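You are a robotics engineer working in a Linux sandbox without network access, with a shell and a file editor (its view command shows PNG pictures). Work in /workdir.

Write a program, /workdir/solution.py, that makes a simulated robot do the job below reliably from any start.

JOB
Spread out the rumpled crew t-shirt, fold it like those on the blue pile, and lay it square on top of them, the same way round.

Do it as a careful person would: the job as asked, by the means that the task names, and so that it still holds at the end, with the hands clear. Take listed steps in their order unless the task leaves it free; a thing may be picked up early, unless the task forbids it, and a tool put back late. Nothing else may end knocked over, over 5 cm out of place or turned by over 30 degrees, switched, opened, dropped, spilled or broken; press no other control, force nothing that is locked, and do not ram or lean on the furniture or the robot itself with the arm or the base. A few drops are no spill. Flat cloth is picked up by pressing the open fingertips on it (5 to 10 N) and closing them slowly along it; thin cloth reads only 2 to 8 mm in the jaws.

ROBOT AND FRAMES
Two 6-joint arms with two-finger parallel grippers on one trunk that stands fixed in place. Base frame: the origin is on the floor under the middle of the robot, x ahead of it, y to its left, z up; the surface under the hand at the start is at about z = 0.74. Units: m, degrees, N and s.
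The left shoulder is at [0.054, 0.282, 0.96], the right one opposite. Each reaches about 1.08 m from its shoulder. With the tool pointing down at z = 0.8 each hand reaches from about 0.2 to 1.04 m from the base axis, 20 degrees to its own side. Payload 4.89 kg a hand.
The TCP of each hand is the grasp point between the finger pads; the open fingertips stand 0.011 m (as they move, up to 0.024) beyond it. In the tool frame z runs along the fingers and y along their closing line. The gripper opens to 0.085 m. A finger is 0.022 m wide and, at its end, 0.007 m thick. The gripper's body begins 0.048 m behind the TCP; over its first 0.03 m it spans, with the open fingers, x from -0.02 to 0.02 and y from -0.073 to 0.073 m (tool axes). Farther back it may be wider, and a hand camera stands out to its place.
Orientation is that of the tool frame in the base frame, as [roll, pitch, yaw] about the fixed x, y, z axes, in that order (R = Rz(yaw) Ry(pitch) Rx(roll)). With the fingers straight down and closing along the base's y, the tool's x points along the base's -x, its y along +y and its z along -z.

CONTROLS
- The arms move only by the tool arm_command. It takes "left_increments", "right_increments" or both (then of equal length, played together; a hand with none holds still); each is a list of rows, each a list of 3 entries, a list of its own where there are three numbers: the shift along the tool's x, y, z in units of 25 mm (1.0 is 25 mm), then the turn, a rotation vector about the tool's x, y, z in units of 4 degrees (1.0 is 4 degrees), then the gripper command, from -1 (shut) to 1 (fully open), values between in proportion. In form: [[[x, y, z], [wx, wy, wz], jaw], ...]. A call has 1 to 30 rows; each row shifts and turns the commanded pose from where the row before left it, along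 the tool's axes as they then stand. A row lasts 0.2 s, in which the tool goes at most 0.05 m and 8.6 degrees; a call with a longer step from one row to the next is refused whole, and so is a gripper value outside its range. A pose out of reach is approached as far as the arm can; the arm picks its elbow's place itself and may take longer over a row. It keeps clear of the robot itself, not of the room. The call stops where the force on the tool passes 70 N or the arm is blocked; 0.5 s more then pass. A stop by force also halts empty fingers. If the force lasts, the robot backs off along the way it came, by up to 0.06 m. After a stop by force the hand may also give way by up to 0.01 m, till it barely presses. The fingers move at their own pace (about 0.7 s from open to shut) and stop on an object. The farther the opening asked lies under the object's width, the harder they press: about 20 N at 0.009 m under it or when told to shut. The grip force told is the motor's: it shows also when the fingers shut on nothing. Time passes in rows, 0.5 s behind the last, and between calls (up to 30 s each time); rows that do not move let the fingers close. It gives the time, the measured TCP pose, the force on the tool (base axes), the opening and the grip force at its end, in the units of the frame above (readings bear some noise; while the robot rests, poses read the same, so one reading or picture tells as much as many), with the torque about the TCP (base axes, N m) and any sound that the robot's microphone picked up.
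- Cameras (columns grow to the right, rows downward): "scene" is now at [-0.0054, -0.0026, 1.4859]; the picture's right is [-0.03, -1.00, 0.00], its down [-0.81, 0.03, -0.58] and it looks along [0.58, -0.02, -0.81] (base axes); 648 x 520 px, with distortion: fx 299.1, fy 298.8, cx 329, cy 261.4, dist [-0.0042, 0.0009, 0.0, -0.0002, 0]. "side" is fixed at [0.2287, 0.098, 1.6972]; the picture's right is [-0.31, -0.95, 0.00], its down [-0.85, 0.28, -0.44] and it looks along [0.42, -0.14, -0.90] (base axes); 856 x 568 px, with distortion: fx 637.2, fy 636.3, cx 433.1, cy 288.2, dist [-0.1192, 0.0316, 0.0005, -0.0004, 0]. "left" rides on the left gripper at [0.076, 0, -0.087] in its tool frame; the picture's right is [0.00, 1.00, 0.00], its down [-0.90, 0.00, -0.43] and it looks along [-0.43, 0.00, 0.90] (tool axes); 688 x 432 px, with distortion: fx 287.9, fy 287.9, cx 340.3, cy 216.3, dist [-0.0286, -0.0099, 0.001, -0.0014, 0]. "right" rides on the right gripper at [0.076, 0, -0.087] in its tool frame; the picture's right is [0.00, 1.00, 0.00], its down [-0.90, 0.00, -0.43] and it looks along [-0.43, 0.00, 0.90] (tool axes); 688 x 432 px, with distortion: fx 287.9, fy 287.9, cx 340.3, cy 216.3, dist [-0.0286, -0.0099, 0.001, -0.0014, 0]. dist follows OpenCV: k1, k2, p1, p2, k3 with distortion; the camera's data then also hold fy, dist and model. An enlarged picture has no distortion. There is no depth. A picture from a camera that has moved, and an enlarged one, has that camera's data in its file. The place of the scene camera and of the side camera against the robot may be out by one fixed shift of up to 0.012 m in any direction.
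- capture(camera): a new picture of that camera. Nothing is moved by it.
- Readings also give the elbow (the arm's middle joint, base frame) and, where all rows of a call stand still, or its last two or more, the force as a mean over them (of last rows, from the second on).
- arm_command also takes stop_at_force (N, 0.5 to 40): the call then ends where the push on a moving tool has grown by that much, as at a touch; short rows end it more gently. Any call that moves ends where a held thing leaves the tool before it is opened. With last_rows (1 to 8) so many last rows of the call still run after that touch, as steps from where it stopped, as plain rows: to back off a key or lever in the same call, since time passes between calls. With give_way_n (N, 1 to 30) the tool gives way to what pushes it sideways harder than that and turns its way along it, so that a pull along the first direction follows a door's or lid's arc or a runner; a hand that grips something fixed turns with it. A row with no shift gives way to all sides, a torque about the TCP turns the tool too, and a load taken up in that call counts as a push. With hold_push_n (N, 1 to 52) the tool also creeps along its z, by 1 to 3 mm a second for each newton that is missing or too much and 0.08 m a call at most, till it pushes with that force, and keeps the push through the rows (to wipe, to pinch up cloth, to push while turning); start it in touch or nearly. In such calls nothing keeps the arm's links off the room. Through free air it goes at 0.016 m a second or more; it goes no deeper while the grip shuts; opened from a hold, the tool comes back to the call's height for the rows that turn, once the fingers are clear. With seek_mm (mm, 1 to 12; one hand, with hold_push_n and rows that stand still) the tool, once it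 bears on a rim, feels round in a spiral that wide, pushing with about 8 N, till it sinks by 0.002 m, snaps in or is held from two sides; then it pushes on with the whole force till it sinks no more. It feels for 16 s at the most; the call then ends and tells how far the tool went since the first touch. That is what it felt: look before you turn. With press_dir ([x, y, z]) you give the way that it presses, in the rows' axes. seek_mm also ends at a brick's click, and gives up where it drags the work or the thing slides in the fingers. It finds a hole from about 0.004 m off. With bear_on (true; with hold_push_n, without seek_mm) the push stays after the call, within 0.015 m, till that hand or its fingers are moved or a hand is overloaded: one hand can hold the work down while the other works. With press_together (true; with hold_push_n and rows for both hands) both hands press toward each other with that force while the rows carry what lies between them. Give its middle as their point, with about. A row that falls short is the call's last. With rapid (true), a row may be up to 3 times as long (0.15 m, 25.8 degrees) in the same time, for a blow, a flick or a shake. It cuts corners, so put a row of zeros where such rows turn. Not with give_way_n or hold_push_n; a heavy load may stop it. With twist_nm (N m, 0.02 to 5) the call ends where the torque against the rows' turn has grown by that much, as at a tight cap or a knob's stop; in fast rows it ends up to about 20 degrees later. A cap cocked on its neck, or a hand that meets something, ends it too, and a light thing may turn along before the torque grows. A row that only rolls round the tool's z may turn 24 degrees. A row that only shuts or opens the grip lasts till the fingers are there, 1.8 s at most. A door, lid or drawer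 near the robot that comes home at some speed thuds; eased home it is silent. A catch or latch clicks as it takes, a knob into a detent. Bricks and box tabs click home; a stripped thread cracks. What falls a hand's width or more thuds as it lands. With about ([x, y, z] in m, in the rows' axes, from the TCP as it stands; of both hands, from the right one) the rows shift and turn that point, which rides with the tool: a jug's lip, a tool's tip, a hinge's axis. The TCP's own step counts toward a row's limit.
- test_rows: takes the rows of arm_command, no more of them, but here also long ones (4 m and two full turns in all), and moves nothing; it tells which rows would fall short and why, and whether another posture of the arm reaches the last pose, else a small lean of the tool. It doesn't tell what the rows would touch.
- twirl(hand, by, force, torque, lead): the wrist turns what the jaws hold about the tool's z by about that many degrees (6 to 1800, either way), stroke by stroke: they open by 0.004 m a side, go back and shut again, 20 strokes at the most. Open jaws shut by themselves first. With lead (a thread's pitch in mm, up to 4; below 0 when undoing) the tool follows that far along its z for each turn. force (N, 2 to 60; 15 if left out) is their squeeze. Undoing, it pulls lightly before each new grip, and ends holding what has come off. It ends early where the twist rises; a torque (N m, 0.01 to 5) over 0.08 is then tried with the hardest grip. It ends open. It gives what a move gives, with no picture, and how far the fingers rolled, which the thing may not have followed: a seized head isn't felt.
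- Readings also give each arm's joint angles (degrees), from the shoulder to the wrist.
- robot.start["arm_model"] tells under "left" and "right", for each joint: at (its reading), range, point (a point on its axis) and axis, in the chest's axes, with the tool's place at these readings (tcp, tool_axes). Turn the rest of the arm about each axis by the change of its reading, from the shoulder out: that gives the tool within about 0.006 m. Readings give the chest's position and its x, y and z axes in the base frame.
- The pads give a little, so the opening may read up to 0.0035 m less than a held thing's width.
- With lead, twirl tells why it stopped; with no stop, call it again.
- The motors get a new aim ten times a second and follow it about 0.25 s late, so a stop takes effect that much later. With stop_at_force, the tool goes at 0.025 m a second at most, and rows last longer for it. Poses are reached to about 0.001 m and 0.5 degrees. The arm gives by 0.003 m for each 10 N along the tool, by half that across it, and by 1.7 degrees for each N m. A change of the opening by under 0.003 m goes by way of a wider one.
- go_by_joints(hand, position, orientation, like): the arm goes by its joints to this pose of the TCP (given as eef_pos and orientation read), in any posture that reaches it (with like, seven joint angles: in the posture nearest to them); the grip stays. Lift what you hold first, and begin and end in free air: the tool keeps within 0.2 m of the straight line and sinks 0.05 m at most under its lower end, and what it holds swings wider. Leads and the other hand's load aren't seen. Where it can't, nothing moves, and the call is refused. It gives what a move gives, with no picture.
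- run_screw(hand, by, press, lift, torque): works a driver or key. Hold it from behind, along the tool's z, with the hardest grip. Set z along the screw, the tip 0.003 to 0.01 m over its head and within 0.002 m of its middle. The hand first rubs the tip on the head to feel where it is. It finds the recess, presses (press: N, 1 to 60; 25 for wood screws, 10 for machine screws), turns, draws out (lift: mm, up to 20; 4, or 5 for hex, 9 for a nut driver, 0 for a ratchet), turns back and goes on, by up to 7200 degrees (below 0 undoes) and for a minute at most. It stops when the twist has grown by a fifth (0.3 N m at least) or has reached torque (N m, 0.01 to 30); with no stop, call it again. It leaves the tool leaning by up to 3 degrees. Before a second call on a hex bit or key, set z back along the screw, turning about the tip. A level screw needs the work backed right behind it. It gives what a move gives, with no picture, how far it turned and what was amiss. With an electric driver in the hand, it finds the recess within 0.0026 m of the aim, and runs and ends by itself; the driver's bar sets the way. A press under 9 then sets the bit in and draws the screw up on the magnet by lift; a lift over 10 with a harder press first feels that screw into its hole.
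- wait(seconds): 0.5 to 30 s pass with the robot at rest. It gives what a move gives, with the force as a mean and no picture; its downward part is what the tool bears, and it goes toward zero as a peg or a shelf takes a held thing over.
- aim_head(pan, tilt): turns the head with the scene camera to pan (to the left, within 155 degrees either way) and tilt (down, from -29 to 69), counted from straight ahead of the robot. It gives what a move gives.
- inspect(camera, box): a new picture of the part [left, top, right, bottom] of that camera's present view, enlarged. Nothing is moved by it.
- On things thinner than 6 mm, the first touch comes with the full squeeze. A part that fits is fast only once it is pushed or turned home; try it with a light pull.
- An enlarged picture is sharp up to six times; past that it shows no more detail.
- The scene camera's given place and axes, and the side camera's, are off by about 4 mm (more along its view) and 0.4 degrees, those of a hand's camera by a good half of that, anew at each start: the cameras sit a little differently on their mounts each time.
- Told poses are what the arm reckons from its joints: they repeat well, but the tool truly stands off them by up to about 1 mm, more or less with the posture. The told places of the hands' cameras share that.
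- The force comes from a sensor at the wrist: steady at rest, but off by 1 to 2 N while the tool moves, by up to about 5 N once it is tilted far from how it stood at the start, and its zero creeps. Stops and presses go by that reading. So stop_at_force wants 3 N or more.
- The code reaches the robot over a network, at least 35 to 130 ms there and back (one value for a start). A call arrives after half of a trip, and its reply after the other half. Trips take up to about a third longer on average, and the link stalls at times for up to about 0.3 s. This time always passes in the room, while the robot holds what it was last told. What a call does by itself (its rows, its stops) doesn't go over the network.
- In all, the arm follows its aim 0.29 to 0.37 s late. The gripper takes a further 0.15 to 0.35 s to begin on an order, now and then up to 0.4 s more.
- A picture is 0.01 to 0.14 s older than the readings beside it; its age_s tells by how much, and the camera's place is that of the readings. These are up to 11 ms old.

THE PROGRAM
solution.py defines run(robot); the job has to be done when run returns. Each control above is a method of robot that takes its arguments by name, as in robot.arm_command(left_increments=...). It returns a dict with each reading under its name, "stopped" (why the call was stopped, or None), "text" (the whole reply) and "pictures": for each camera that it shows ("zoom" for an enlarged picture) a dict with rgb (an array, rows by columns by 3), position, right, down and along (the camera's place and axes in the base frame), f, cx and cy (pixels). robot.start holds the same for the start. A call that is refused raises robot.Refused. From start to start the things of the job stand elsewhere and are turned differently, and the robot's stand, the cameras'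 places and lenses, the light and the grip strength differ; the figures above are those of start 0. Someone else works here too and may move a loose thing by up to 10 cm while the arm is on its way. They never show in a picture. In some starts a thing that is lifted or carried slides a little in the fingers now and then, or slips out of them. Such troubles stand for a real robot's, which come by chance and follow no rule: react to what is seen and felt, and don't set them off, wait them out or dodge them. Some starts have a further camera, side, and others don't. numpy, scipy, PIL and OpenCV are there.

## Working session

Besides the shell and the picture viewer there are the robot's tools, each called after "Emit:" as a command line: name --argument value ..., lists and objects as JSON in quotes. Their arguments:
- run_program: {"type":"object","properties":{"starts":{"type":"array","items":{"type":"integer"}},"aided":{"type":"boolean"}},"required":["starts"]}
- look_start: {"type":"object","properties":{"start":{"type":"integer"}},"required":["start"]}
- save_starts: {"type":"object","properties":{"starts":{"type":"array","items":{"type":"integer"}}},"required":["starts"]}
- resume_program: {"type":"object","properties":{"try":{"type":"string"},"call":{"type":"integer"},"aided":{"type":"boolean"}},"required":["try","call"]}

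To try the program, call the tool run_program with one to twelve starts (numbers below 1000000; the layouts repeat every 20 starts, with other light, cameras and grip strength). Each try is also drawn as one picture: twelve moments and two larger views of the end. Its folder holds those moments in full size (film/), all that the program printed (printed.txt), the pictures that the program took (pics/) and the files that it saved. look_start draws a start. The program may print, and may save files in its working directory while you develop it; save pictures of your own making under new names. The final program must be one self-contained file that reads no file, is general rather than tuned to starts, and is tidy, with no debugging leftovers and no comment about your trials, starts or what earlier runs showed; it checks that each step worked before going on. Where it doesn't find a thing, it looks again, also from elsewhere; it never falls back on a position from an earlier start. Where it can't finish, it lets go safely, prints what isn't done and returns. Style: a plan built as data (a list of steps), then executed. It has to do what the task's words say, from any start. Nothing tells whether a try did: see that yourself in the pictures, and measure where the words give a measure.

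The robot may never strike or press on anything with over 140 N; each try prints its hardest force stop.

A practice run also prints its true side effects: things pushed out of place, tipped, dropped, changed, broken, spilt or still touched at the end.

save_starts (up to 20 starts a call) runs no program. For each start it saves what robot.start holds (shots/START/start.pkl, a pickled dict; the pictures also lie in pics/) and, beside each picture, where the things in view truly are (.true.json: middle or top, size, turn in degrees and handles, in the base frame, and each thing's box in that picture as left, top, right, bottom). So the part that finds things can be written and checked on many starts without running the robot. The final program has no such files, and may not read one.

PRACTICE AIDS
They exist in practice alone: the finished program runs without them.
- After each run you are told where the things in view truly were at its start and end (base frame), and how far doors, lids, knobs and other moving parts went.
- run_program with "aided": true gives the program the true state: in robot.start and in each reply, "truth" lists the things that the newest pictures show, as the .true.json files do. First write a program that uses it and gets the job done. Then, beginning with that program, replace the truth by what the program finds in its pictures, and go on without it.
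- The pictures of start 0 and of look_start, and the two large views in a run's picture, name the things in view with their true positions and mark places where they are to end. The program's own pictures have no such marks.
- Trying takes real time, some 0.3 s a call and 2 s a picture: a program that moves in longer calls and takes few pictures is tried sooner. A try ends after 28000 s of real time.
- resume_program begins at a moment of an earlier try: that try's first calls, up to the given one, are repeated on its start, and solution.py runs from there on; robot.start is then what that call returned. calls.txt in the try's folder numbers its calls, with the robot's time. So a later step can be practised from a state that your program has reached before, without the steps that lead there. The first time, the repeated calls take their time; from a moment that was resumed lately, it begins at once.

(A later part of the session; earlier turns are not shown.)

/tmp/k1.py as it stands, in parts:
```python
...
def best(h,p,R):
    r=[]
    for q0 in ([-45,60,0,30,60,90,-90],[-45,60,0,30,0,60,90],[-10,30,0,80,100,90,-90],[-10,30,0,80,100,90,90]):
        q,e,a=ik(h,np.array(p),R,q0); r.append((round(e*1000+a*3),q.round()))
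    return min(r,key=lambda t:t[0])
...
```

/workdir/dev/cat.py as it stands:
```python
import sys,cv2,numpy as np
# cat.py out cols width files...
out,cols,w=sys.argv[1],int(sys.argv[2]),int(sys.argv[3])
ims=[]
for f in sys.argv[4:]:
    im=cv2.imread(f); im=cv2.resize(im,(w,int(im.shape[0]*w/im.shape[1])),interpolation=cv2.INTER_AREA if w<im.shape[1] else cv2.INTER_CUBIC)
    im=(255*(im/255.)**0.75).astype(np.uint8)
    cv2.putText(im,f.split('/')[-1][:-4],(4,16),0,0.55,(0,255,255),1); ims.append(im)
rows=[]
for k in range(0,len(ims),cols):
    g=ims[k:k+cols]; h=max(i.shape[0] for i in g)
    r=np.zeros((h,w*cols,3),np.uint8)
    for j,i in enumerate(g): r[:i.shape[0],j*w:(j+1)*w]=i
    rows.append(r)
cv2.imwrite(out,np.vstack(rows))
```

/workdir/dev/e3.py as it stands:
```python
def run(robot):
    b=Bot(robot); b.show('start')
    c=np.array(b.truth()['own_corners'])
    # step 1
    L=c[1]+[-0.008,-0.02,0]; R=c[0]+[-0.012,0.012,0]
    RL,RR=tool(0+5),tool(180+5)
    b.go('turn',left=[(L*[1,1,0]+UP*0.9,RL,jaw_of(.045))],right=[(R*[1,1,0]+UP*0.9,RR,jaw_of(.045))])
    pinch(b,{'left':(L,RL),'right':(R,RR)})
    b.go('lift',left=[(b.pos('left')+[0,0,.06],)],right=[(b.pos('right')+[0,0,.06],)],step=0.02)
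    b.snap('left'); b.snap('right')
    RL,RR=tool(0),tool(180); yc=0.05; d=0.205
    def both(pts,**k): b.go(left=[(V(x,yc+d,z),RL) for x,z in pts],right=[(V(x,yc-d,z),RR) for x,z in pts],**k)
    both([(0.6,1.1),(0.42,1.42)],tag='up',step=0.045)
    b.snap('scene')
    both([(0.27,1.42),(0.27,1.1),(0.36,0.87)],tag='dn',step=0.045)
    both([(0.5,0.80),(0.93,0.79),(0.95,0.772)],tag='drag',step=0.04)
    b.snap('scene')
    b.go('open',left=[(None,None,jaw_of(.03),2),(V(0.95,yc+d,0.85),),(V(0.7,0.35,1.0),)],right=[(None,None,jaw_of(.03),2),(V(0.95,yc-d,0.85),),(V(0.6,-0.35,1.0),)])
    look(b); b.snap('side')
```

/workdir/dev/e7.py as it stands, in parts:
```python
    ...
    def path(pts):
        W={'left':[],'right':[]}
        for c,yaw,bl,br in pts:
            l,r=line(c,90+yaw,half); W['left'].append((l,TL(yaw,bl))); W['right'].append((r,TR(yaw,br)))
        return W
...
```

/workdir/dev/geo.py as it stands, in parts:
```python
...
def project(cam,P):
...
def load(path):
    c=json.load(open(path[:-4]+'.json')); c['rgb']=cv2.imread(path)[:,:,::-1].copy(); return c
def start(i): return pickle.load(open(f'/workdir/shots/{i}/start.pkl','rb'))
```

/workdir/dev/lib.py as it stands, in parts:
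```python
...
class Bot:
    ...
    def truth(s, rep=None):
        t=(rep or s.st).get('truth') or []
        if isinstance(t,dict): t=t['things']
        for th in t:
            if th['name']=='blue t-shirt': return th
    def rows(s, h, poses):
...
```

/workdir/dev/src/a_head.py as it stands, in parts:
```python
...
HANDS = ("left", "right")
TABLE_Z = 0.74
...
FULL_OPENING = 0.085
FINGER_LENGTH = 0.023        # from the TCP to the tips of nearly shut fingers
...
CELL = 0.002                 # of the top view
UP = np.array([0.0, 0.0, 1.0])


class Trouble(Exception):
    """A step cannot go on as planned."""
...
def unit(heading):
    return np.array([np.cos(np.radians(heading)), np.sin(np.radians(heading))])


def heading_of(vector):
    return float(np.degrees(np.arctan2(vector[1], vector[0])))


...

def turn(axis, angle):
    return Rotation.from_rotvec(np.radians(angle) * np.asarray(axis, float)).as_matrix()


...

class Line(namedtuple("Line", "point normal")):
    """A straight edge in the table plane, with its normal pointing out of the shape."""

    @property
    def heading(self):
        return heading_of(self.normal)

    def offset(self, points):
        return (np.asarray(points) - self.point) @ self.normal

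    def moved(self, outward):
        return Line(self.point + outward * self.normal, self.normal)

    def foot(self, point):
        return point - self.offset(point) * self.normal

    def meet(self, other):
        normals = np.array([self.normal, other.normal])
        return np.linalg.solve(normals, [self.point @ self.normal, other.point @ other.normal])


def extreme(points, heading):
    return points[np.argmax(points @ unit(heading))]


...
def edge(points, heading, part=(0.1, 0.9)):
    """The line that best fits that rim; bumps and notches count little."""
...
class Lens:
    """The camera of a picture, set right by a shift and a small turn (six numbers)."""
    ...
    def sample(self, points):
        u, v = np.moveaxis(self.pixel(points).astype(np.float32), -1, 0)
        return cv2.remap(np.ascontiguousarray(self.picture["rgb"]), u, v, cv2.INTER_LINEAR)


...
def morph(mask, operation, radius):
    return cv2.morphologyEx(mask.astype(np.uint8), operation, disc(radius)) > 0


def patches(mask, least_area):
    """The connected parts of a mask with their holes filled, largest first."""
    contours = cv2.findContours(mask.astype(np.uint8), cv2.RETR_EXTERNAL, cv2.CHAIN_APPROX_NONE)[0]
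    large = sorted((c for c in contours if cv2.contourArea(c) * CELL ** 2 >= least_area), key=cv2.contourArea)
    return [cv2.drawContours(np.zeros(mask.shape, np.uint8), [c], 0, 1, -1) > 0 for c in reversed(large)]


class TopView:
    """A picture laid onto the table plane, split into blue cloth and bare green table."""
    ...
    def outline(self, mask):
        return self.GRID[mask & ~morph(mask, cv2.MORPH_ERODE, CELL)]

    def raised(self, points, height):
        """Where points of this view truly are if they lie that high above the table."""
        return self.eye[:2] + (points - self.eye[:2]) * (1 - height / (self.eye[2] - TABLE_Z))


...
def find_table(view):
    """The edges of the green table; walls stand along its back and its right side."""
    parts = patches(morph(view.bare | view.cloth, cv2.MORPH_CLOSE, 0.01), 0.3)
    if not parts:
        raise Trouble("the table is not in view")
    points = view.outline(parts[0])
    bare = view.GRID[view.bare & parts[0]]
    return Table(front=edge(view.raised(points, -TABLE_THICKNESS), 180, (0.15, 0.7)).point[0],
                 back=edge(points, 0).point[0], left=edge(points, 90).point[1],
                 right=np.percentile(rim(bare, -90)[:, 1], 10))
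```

View /workdir/v/b.png

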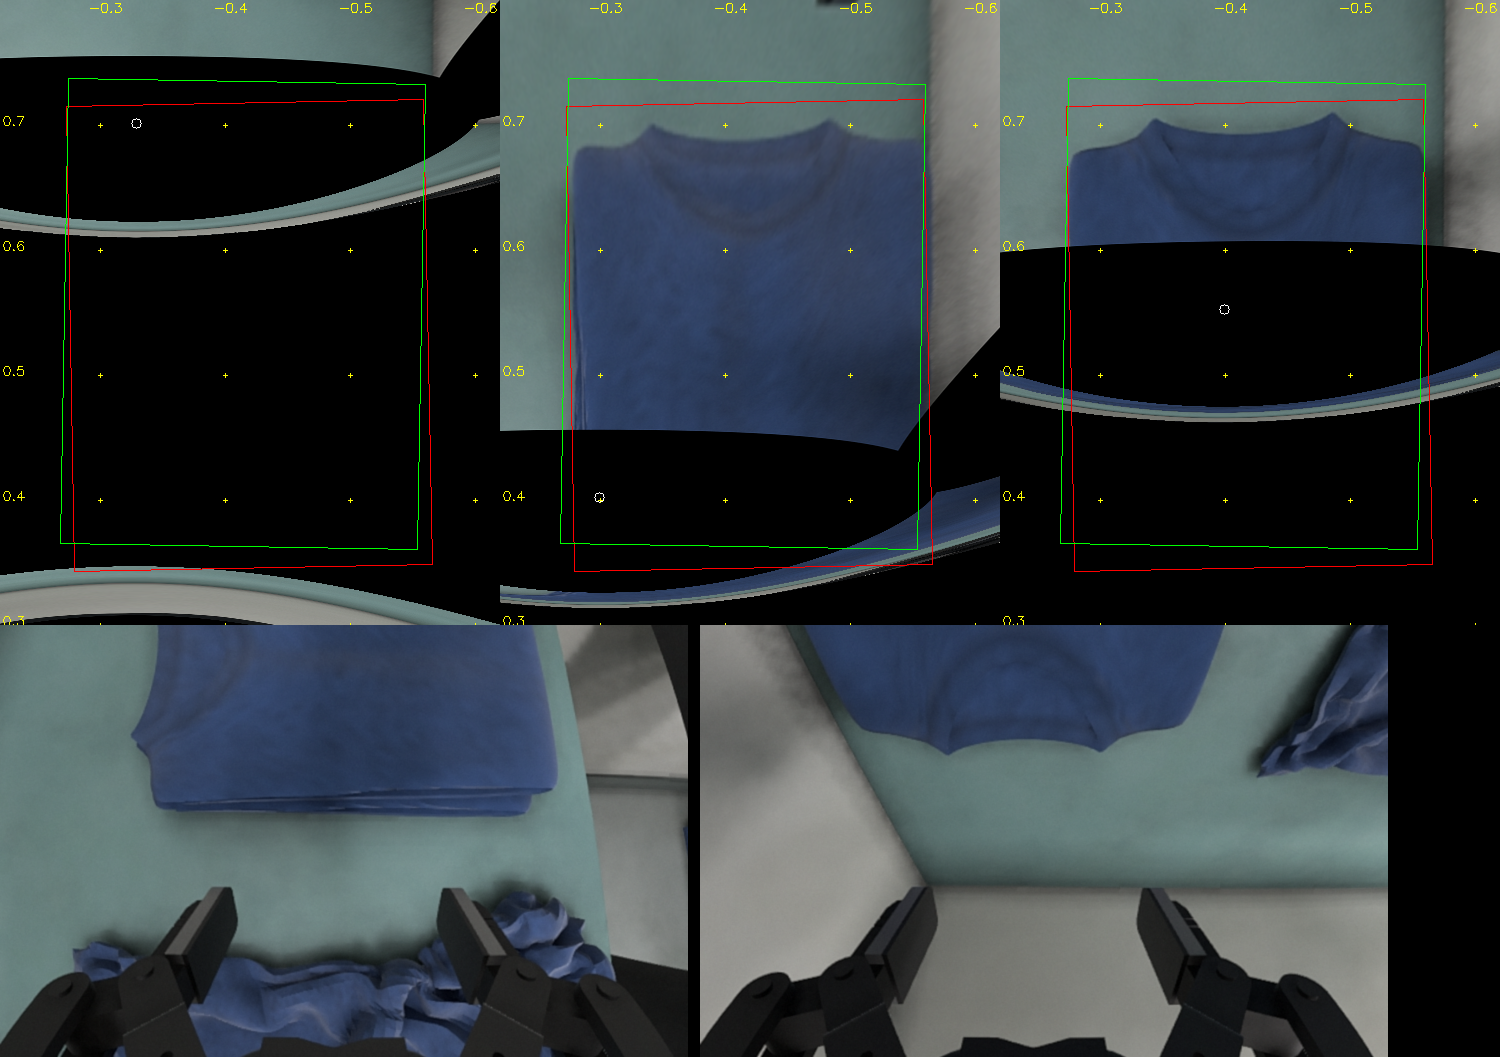

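```bash
cd /workdir/dev; cat > /tmp/t3.py <<'E'
import sys,pickle; sys.path.insert(0,'/workdir/dev/src')
from a_head import *
np.set_printoptions(precision=3,suppress=True,linewidth=200)
ims=[]
for i in (0,1,3,4,6,8,11,12,13,14,17,18):
    d=pickle.load(open(f'/workdir/runs/013_start{i}/cal.pkl','rb')); k=pickle.load(open(f'/workdir/runs/013_start{i}/k.pkl','rb'))
    t=d['truth']; t=t['things'] if isinstance(t,dict) else t
    c=np.array([x for x in t if x['name']=='blue t-shirt'][0]['own_corners'])[:2,:2]
    L=Lens(d['zoom'],k); v=TopView(L)
    sh=max([v.outline(m) for m in patches(v.cloth,0.03)],key=lambda p:p[:,1].mean())
    h=0
    for _ in range(3):
        l,r=extreme(sh,h+45),extreme(sh,h-45); h=heading_of(l-r)-90
    F=np.array([unit(h),unit(h+90)])
    ht=heading_of(c[1]-c[0])-90
    print(i,'h %.1f true %.1f'%(h,ht),'L',F@(c[1]-l),'R',F@(c[0]-r),np.linalg.norm(l-r))
    if i in (0,18):
      for q,tq in ((l,c[1]),(r,c[0])):
        s=0.0003; X,Y=np.meshgrid(q[0]+0.04-np.arange(500)*s,q[1]+0.07-np.arange(470)*s,indexing='ij')
        im=(np.clip(L.sample(np.dstack([X,Y,X*0+0.74]))[:,:,::-1]*1.5,0,255)).astype(np.uint8).copy()
        for p,col in ((q,(0,255,0)),(tq,(0,0,255))): cv2.circle(im,(int((q[1]+0.07-p[1])/s),int((q[0]+0.04-p[0])/s)),4,col,-1)
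        ims.append(im)
cv2.imwrite('/workdir/v/b.png',np.hstack(ims))
E
python3 /tmp/t3.py; grep -v truth ../runs/004_start0/printed.txt | cut -c1-200; ls ../runs/004_start0/pics/*.png
```

```text
0 h 3.1 true 6.1 L [-0.028 -0.001] R [-0.008  0.006] 0.4026015399871196
1 h -9.7 true -6.5 L [-0.031 -0.005] R [-0.009  0.005] 0.40376725969300714
3 h 2.6 true 5.4 L [-0.034 -0.004] R [-0.015  0.007] 0.40440079129497297
4 h 1.7 true 4.5 L [-0.027 -0.004] R [-0.008  0.003] 0.40217906459685376
6 h -4.0 true -0.9 L [-0.029 -0.   ] R [-0.007  0.006] 0.40097880243224865
8 h 1.4 true 4.8 L [-0.034 -0.001] R [-0.011  0.004] 0.4001249804748515
11 h -2.8 true 0.9 L [-0.03  -0.003] R [-0.004  0.006] 0.4024972049592398
12 h 1.7 true 4.8 L [-0.032  0.001] R [-0.011  0.004] 0.39818086342766434
13 h 2.3 true 4.8 L [-0.028 -0.001] R [-0.011  0.004] 0.4003198721022981
14 h 17.4 true 20.2 L [-0.031  0.002] R [-0.012  0.009] 0.40040479517608213
17 h 2.3 true 4.8 L [-0.027 -0.003] R [-0.01   0.005] 0.40231828196093733
18 h 5.7 true 8.6 L [-0.028 -0.   ] R [-0.008  0.006] 0.4000049999687508
[0.0|0s] start L p=[0.707 0.259 1.008] F=[0. 0. 0.] w=85.2 g=0.0 R p=[ 0.671 -0.393  1.067] F=[0. 0. 0.] w=85.2 g=0.1 
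[3.4|4s] turn L p=[0.686 0.217 0.9  ] F=[-0.2  0.3  0.4] w=45.6 g=0.0 R p=[ 0.724 -0.144  0.9  ] F=[-0.2 -0.5  0. ] w=45.6 g=0.2 
[4.9|12s] above L p=[0.686 0.216 0.774] F=[-0.1  0.2  0.2] w=45.6 g=0.2 R p=[ 0.725 -0.144  0.774] F=[-0.1  0.2  0.3] w=45.6 g=0.1 
[6.8|33s] press L p=[0.687 0.216 0.764] F=[-0.3  0.2  7.1] w=45.9 g=1.3 R p=[ 0.725 -0.143  0.764] F=[-0.4 -0.2  6.4] w=45.9 g=1.4 
[14.3|89s] close L p=[0.687 0.216 0.766] F=[-1.7  0.5  6.9] w=6.3 g=3.3 R p=[ 0.725 -0.143  0.767] F=[-1.2 -0.6  6.3] w=8.1 g=4.0 
[15.8|100s] lift L p=[0.686 0.216 0.824] F=[-0.6  0.1 -0.2] w=5.7 g=3.0 R p=[ 0.724 -0.143  0.824] F=[-0.1  0.1  0. ] w=6.9 g=2.0 
[19.9|128s] up L p=[0.421 0.255 1.421] F=[-0.4 -0.1 -0.8] w=5.7 g=2.7 R p=[ 0.419 -0.155  1.42 ] F=[ 0.2  0.2 -0.9] w=6.9 g=2.1 
[24.4|155s] dn L p=[0.358 0.256 0.871] F=[-0.6 -0.6  0.2] w=5.7 g=2.3 R p=[ 0.358 -0.156  0.87 ] F=[-0.3  0.4 -0.4] w=6.9 g=2.1 
[28.4|184s] drag L p=[0.937 0.255 0.789] F=[-0.4  0.   1.9] w=5.7 g=2.1 R p=[ 0.938 -0.155  0.788] F=[-1.5  0.3 -0.2] w=5.7 g=6.5 stopped in row 16 (right hand): the force on the tool passed its limit
[30.5|199s] open L p=[0.934 0.253 0.809] F=[-2.3  0.   1.9] w=30.0 g=0.2 R p=[ 0.945 -0.144  0.835] F=[ 0.6 -0.8 12.1] w=28.5 g=0.0 stopped in row 5 (right hand): the force on the tool passed its limi
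../runs/004_start0/pics/000_left.png
../runs/004_start0/pics/000_right.png
../runs/004_start0/pics/000_scene.png
../runs/004_start0/pics/000_side.png
../runs/004_start0/pics/008_left.png
../runs/004_start0/pics/009_right.png
../runs/004_start0/pics/012_scene.png
../runs/004_start0/pics/016_scene.png
../runs/004_start0/pics/018_zoom.png
../runs/004_start0/pics/019_side.png
```

View /workdir/v/b.png

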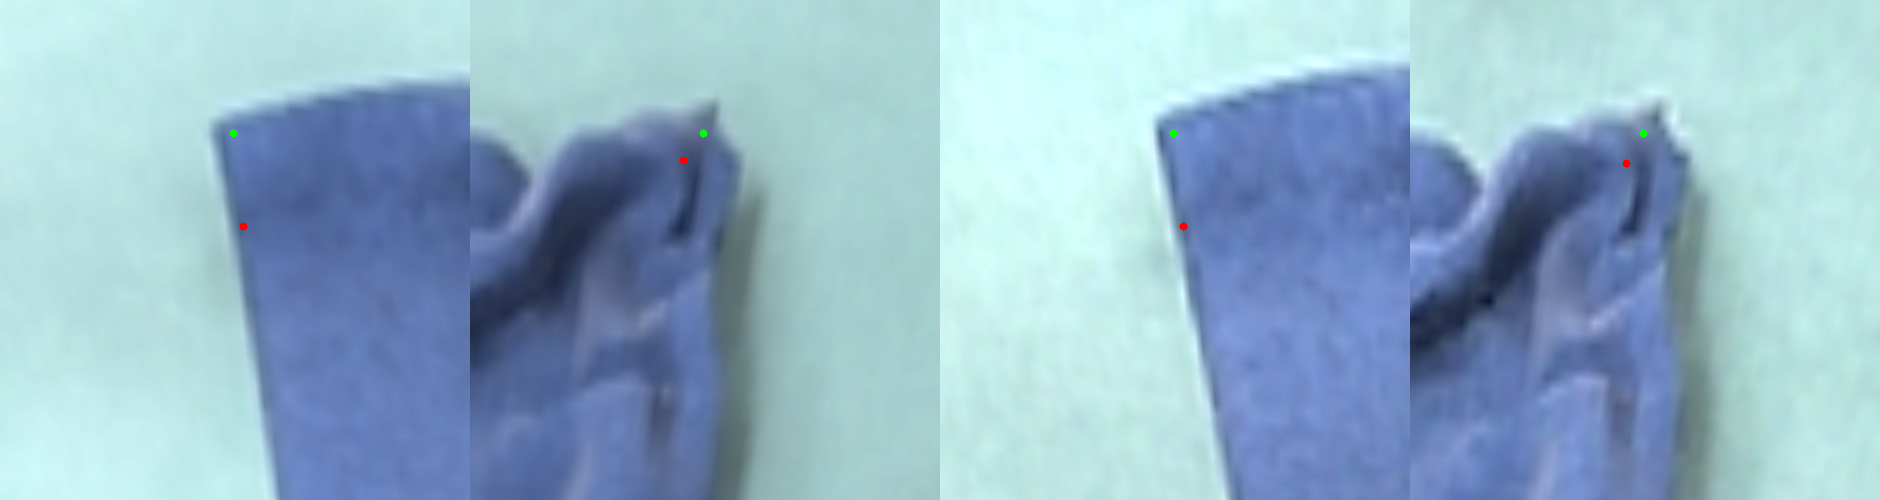

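```bash
cd /workdir; python3 - <<'E'
import sys,glob; sys.path.insert(0,'/workdir/dev')
from geo import *
ims=[]
for i in (0,1,8,13):
    s=start(i); t=json.load(open(glob.glob(f'/workdir/shots/{i}/pics/*scene.true.json')[0]))['things']
    c=[x for x in t if x['name']=='blue t-shirt'][0]['own_corners']
    for cam,k in (('left',1),('side',1),('right',0),('side',0)):
        p=s['pictures'][cam]; u=project(p,c[k]); r=45 if cam=='side' else 60
        M=np.float32([[200/r,0,200-u[0]*200/r],[0,200/r,200-u[1]*200/r]])
        im=cv2.warpAffine(np.clip(p['rgb'][:,:,::-1]*1.4,0,255).astype(np.uint8),M,(400,400),flags=cv2.INTER_CUBIC); cv2.circle(im,(200,200),3,(0,0,255),-1); ims.append(im)
cv2.imwrite('/workdir/v/b.png',np.vstack([np.hstack(ims[k:k+4]) for k in (0,4,8)]))
E
python3 dev/cat.py v/a.png 3 648 runs/004_start0/pics/008_left.png runs/004_start0/pics/009_right.png runs/004_start0/pics/019_side.png
```

```text
(no output)
```

View /workdir/v/b.png

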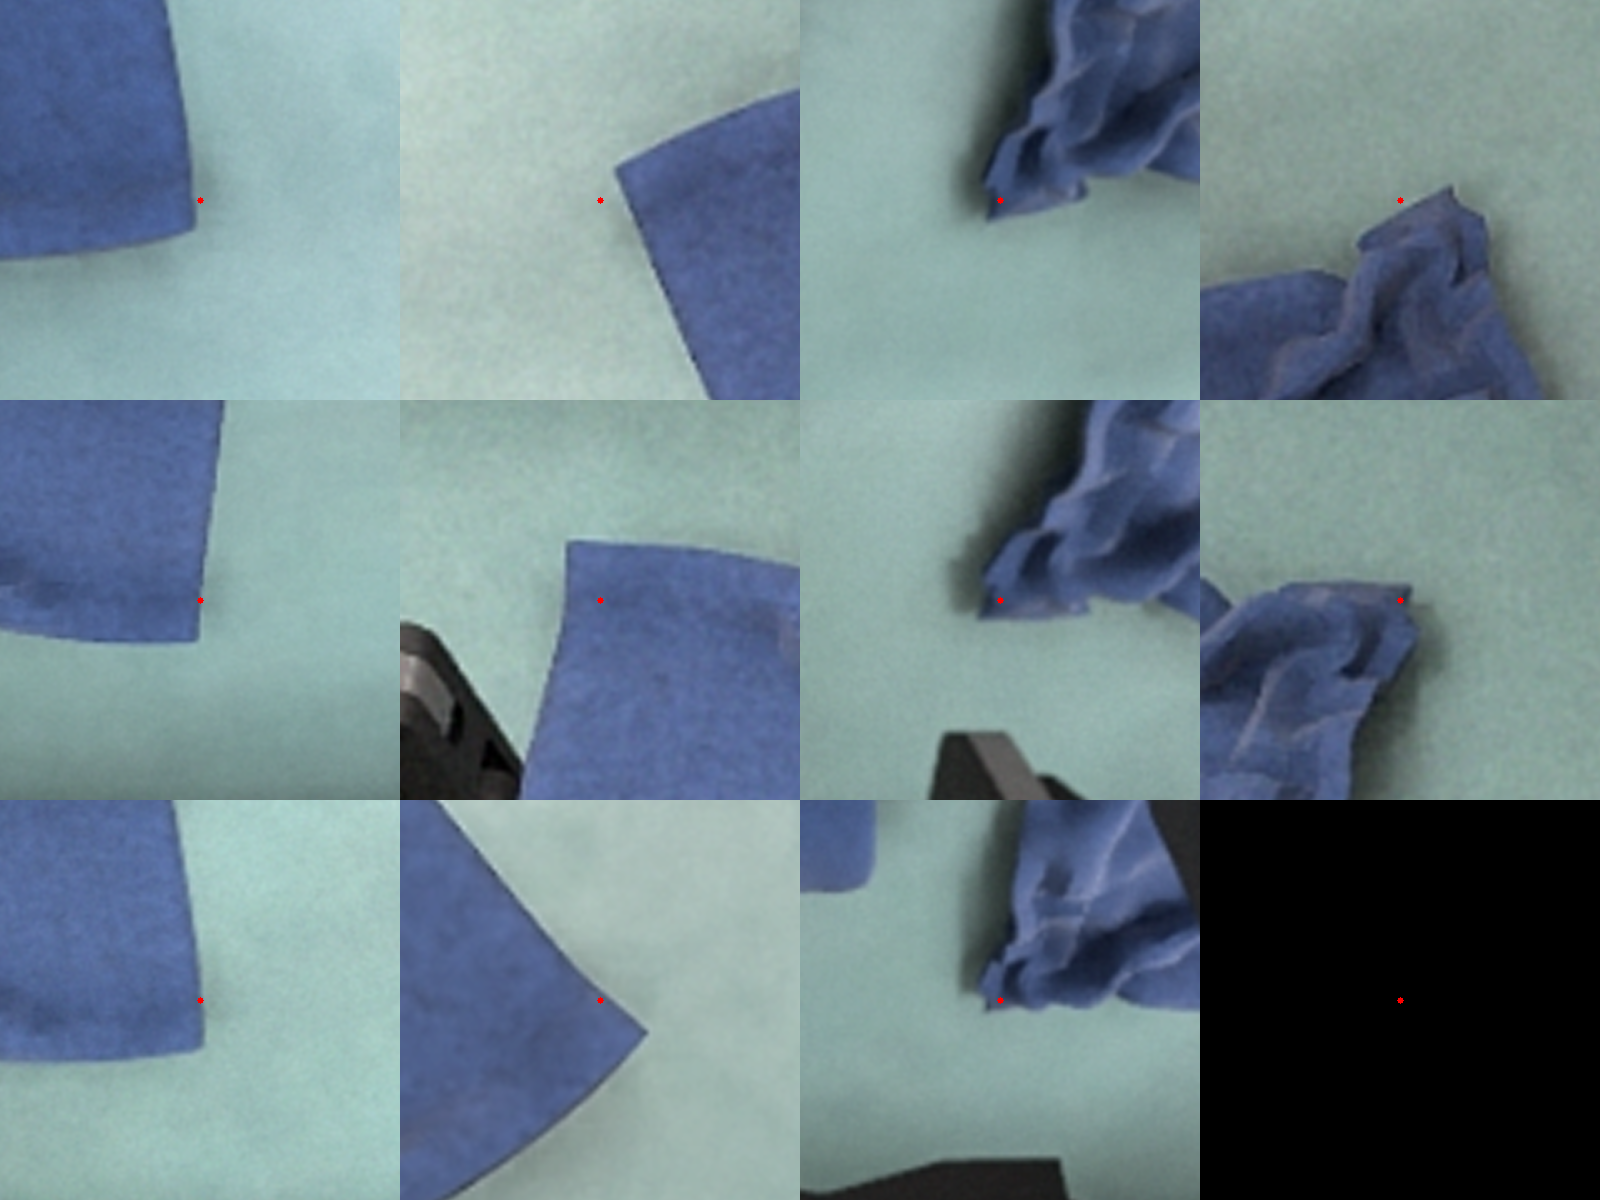

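```bash
cd /workdir/dev/src; python3 - <<'E'
s=open('a_head.py').read()
a=s.index('def turn(axis, angle):'); b=s.index('class Line(')
s=s[:a]+s[b:]
s=s.replace("UP = np.array([0.0, 0.0, 1.0])\n","")
s=s.replace("    bare = view.GRID[view.bare & parts[0]]\n","    bare = view.GRID[view.bare & parts[0]]\n")
s+='''

class Pile(namedtuple("Pile", "centre heading length width height mask")):
    """The folded shirts; the heading points to their collar, and the mask is their outline in the top view."""

    @property
    def left(self):
        return self.centre[1] + (self.width * abs(unit(self.heading)[0])
                                 + self.length * abs(unit(self.heading)[1])) / 2


def find_pile(view, height):
    """The pile is the blue patch that fills its bounding rectangle best."""
    for radius in (CELL, 0.01, 0.02, 0.035):
        for part in sorted(patches(morph(view.cloth, cv2.MORPH_OPEN, radius), 0.06), key=squareness)[::-1]:
            if squareness(part) > 0.88 and part.sum() * CELL ** 2 < 0.135:
                mask = morph(part, cv2.MORPH_DILATE, radius / 2 - CELL / 2) & (view.cloth | part)
                return measure_pile(view, mask, height)
    return None


def squareness(mask):
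    (_, _), (a, b), _ = cv2.minAreaRect(np.argwhere(mask).astype(np.float32))
    return mask.sum() / (a * b)


def measure_pile(view, mask, height):
    """Seen from the head, the left outline is the pile's foot, the others belong to its top shirt."""
    points = view.outline(mask)
    left = edge(points, 90, (0.3, 0.85))
    left = edge(points, left.heading, (0.2, 0.85)).moved(CELL)
    upper = view.raised(points, 0.75 * height)
    right = edge(upper, left.heading + 180, (0.15, 0.8)).moved(CELL)
    heading = heading_of(left.normal - right.normal) - 90
    near = edge(upper, heading + 180, (0.15, 0.85)).moved(CELL)
    collar = extreme(view.raised(points, 0.5 * height), heading)
    foot = (near.meet(left) + near.meet(right)) / 2
    length = (collar - foot) @ unit(heading) + 3 * CELL
    centre = foot + unit(heading) * length / 2
    return Pile(centre, heading, length, -left.offset(centre) - right.offset(centre), height, mask)
'''
open('a_head.py','w').write(s)
E
cat > b_arms.py <<'E'


# ---------------------------------------------------------------- moving

class Pose(namedtuple("Pose", "x y z closing lean tilt opening")):
    """A hand, by the middle of its fingertips.

    The fingers close along the heading `closing`. They lean toward closing - 90, which keeps both
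    tips level (the hand camera is then underneath; with a negative lean it is on top), and they
    tilt toward closing.
    """
    DOWN = np.diag([-1.0, 1.0, -1.0])

    @classmethod
    def over(cls, xy, height, closing, lean=0.0, tilt=0.0, opening=0.0):
        return cls(xy[0], xy[1], TABLE_Z + height, closing, lean, tilt, opening)

    @property
    def xy(self):
        return np.array(self[:2])

    @property
    def rotation(self):
        angles = [self.closing - 90, self.tilt, -self.lean]
        return Rotation.from_euler("ZXY", angles, degrees=True).as_matrix() @ self.DOWN

    @property
    def tcp(self):
        return np.array(self[:3]) - FINGER_LENGTH * self.rotation[:, 2]

    def shifted(self, xy=(0.0, 0.0), up=0.0, **others):
        return self._replace(x=self.x + xy[0], y=self.y + xy[1], z=self.z + up, **others)

    def toward(self, other, share):
        return Pose(*(np.array(self) + share * (np.array(other) - np.array(self))))


def angle_between(a, b):
    return np.degrees(Rotation.from_matrix(a.rotation.T @ b.rotation).magnitude())


def divide(start, ways, stride, turn):
    """Cut the ways of both hands into equally many pieces, none longer than stride and turn."""
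    pieces = {hand: [] for hand in ways}
    now = dict(start)
    for index in range(max(map(len, ways.values()))):
        goal = {hand: way[min(index, len(way) - 1)] for hand, way in ways.items()}
        count = 1
        for hand in ways:
            samples = [now[hand].toward(goal[hand], share) for share in np.linspace(0, 1, 5)]
            for a, b in zip(samples, samples[1:]):
                count = max(count, 4 * np.linalg.norm(b.tcp - a.tcp) / stride, 4 * angle_between(a, b) / turn)
        count = int(np.ceil(count))
        for hand in ways:
            pieces[hand] += [now[hand].toward(goal[hand], (k + 1) / count) for k in range(count)]
        now.update(goal)
    return pieces


def rows(start, poses):
    """The increments that take a hand through the poses."""
    result = []
    for a, b in zip([start] + poses, poses):
        shift = a.rotation.T @ (b.tcp - a.tcp) / 0.025
        twist = Rotation.from_matrix(a.rotation.T @ b.rotation).as_rotvec(degrees=True) / 4
        result.append([shift.tolist(), twist.tolist(), float(np.clip(2 * b.opening / FULL_OPENING - 1, -1, 1))])
    return result


class Slip(Trouble):
    """A hand has lost the cloth, or has not caught it."""


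class Arms:
    """Both arms; a way is a list of poses for each hand that moves."""

    def __init__(self, robot):
        self.robot = robot
        self.readings = robot.start
        self.aim = {}
        for hand in HANDS:
            squeezing = self.readings[hand + "_finger_force"] > 3
            self.aim[hand] = Pose(0, 0, 0, 90, 0, 0, 0.0 if squeezing else self.readings[hand + "_grip_width"])

    def pose(self, hand):
        rotation = Rotation.from_euler("xyz", self.readings[hand + "_orientation"], degrees=True).as_matrix()
        yaw, tilt, pitch = Rotation.from_matrix(rotation @ Pose.DOWN).as_euler("ZXY", degrees=True)
        tips = np.array(self.readings[hand + "_eef_pos"]) + FINGER_LENGTH * rotation[:, 2]
        aim = self.aim[hand]
        closing = aim.closing + (yaw + 90 - aim.closing + 180) % 360 - 180
        return Pose(*tips, closing, -pitch, tilt, aim.opening)

    def poses(self):
        return {hand: self.pose(hand) for hand in HANDS}

    def holds(self, hand):
        return self.aim[hand].opening == 0 and self.readings[hand + "_grip_width"] > 0.001

    def can(self, stages):
        """Whether the arms can go through all these ways, one after the other."""
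        start = self.poses()
        now, whole = dict(start), {hand: [] for hand in HANDS}
        for ways in stages:
            pieces = divide(now, {hand: ways.get(hand, [now[hand]]) for hand in HANDS}, 1.0, 120)
            for hand in HANDS:
                whole[hand] += pieces[hand]
                now[hand] = pieces[hand][-1]
        kept = np.unique(np.linspace(0, len(whole["left"]) - 1, 30).round().astype(int))
        try:
            reply = self.robot.test_rows(**{hand + "_increments": rows(start[hand], [whole[hand][k] for k in kept])
                                            for hand in HANDS})
        except self.robot.Refused:
            return False
        return "every row is in reach" in reply["text"]

    def play(self, pieces, **options):
        """One call of at most 30 rows; gives the reason why it ended early, if it did."""
        increments = {hand + "_increments": rows(self.pose(hand), poses) for hand, poses in pieces.items()}
        self.readings = self.robot.arm_command(**increments, **options)
        short = [value for name, value in self.readings.items() if "out of reach" in name]
        stopped = self.readings["stopped"] or (short and f"out of reach at {short[0]}")
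        for hand, poses in pieces.items():
            self.aim[hand] = poses[-1]
            if stopped:
                here = np.array(self.readings[hand + "_eef_pos"])
                self.aim[hand] = min(poses, key=lambda pose: np.linalg.norm(pose.tcp - here))
        return stopped

    def move(self, ways, stride=0.045, holding=()):
        pieces = divide(self.poses(), ways, stride, 7.8)
        for first in range(0, len(next(iter(pieces.values()))), 30):
            stopped = self.play({hand: poses[first:first + 30] for hand, poses in pieces.items()})
            for hand in holding:
                if not self.holds(hand):
                    raise Slip(f"the cloth slipped out of the {hand} hand")
            if stopped:
                raise Trouble(f"the arms stopped: {stopped}")

    def pinch(self, hands):
        """Press the open fingertips on what lies under them, and shut them along it."""
        steep = all(abs(self.pose(hand).lean) <= 36 for hand in hands)
        for group in [hands] if steep else [[hand] for hand in hands]:
            options = {"hold_push_n": 6}
            if not steep:
                options["press_dir"] = (-self.pose(group[0]).rotation[2]).tolist()
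            self.play({hand: [self.pose(hand)] * 5 for hand in group}, **options)
            self.play({hand: [self.pose(hand)._replace(opening=0.0)] * 2 for hand in group}, **options)
        for hand in hands:
            if not self.holds(hand):
                raise Slip(f"the {hand} hand did not catch the cloth")

    def feel_down(self, hand, depth):
        """Lower the hand until it touches; gives the height of its tips above the table."""
        start = self.pose(hand)
        if not self.play(divide({hand: start}, {hand: [start.shifted(up=-depth)]}, 0.02, 8), stop_at_force=4):
            raise Trouble("nothing was felt under the hand")
        return self.pose(hand).z - TABLE_Z
E
```

```text
(no output)
```

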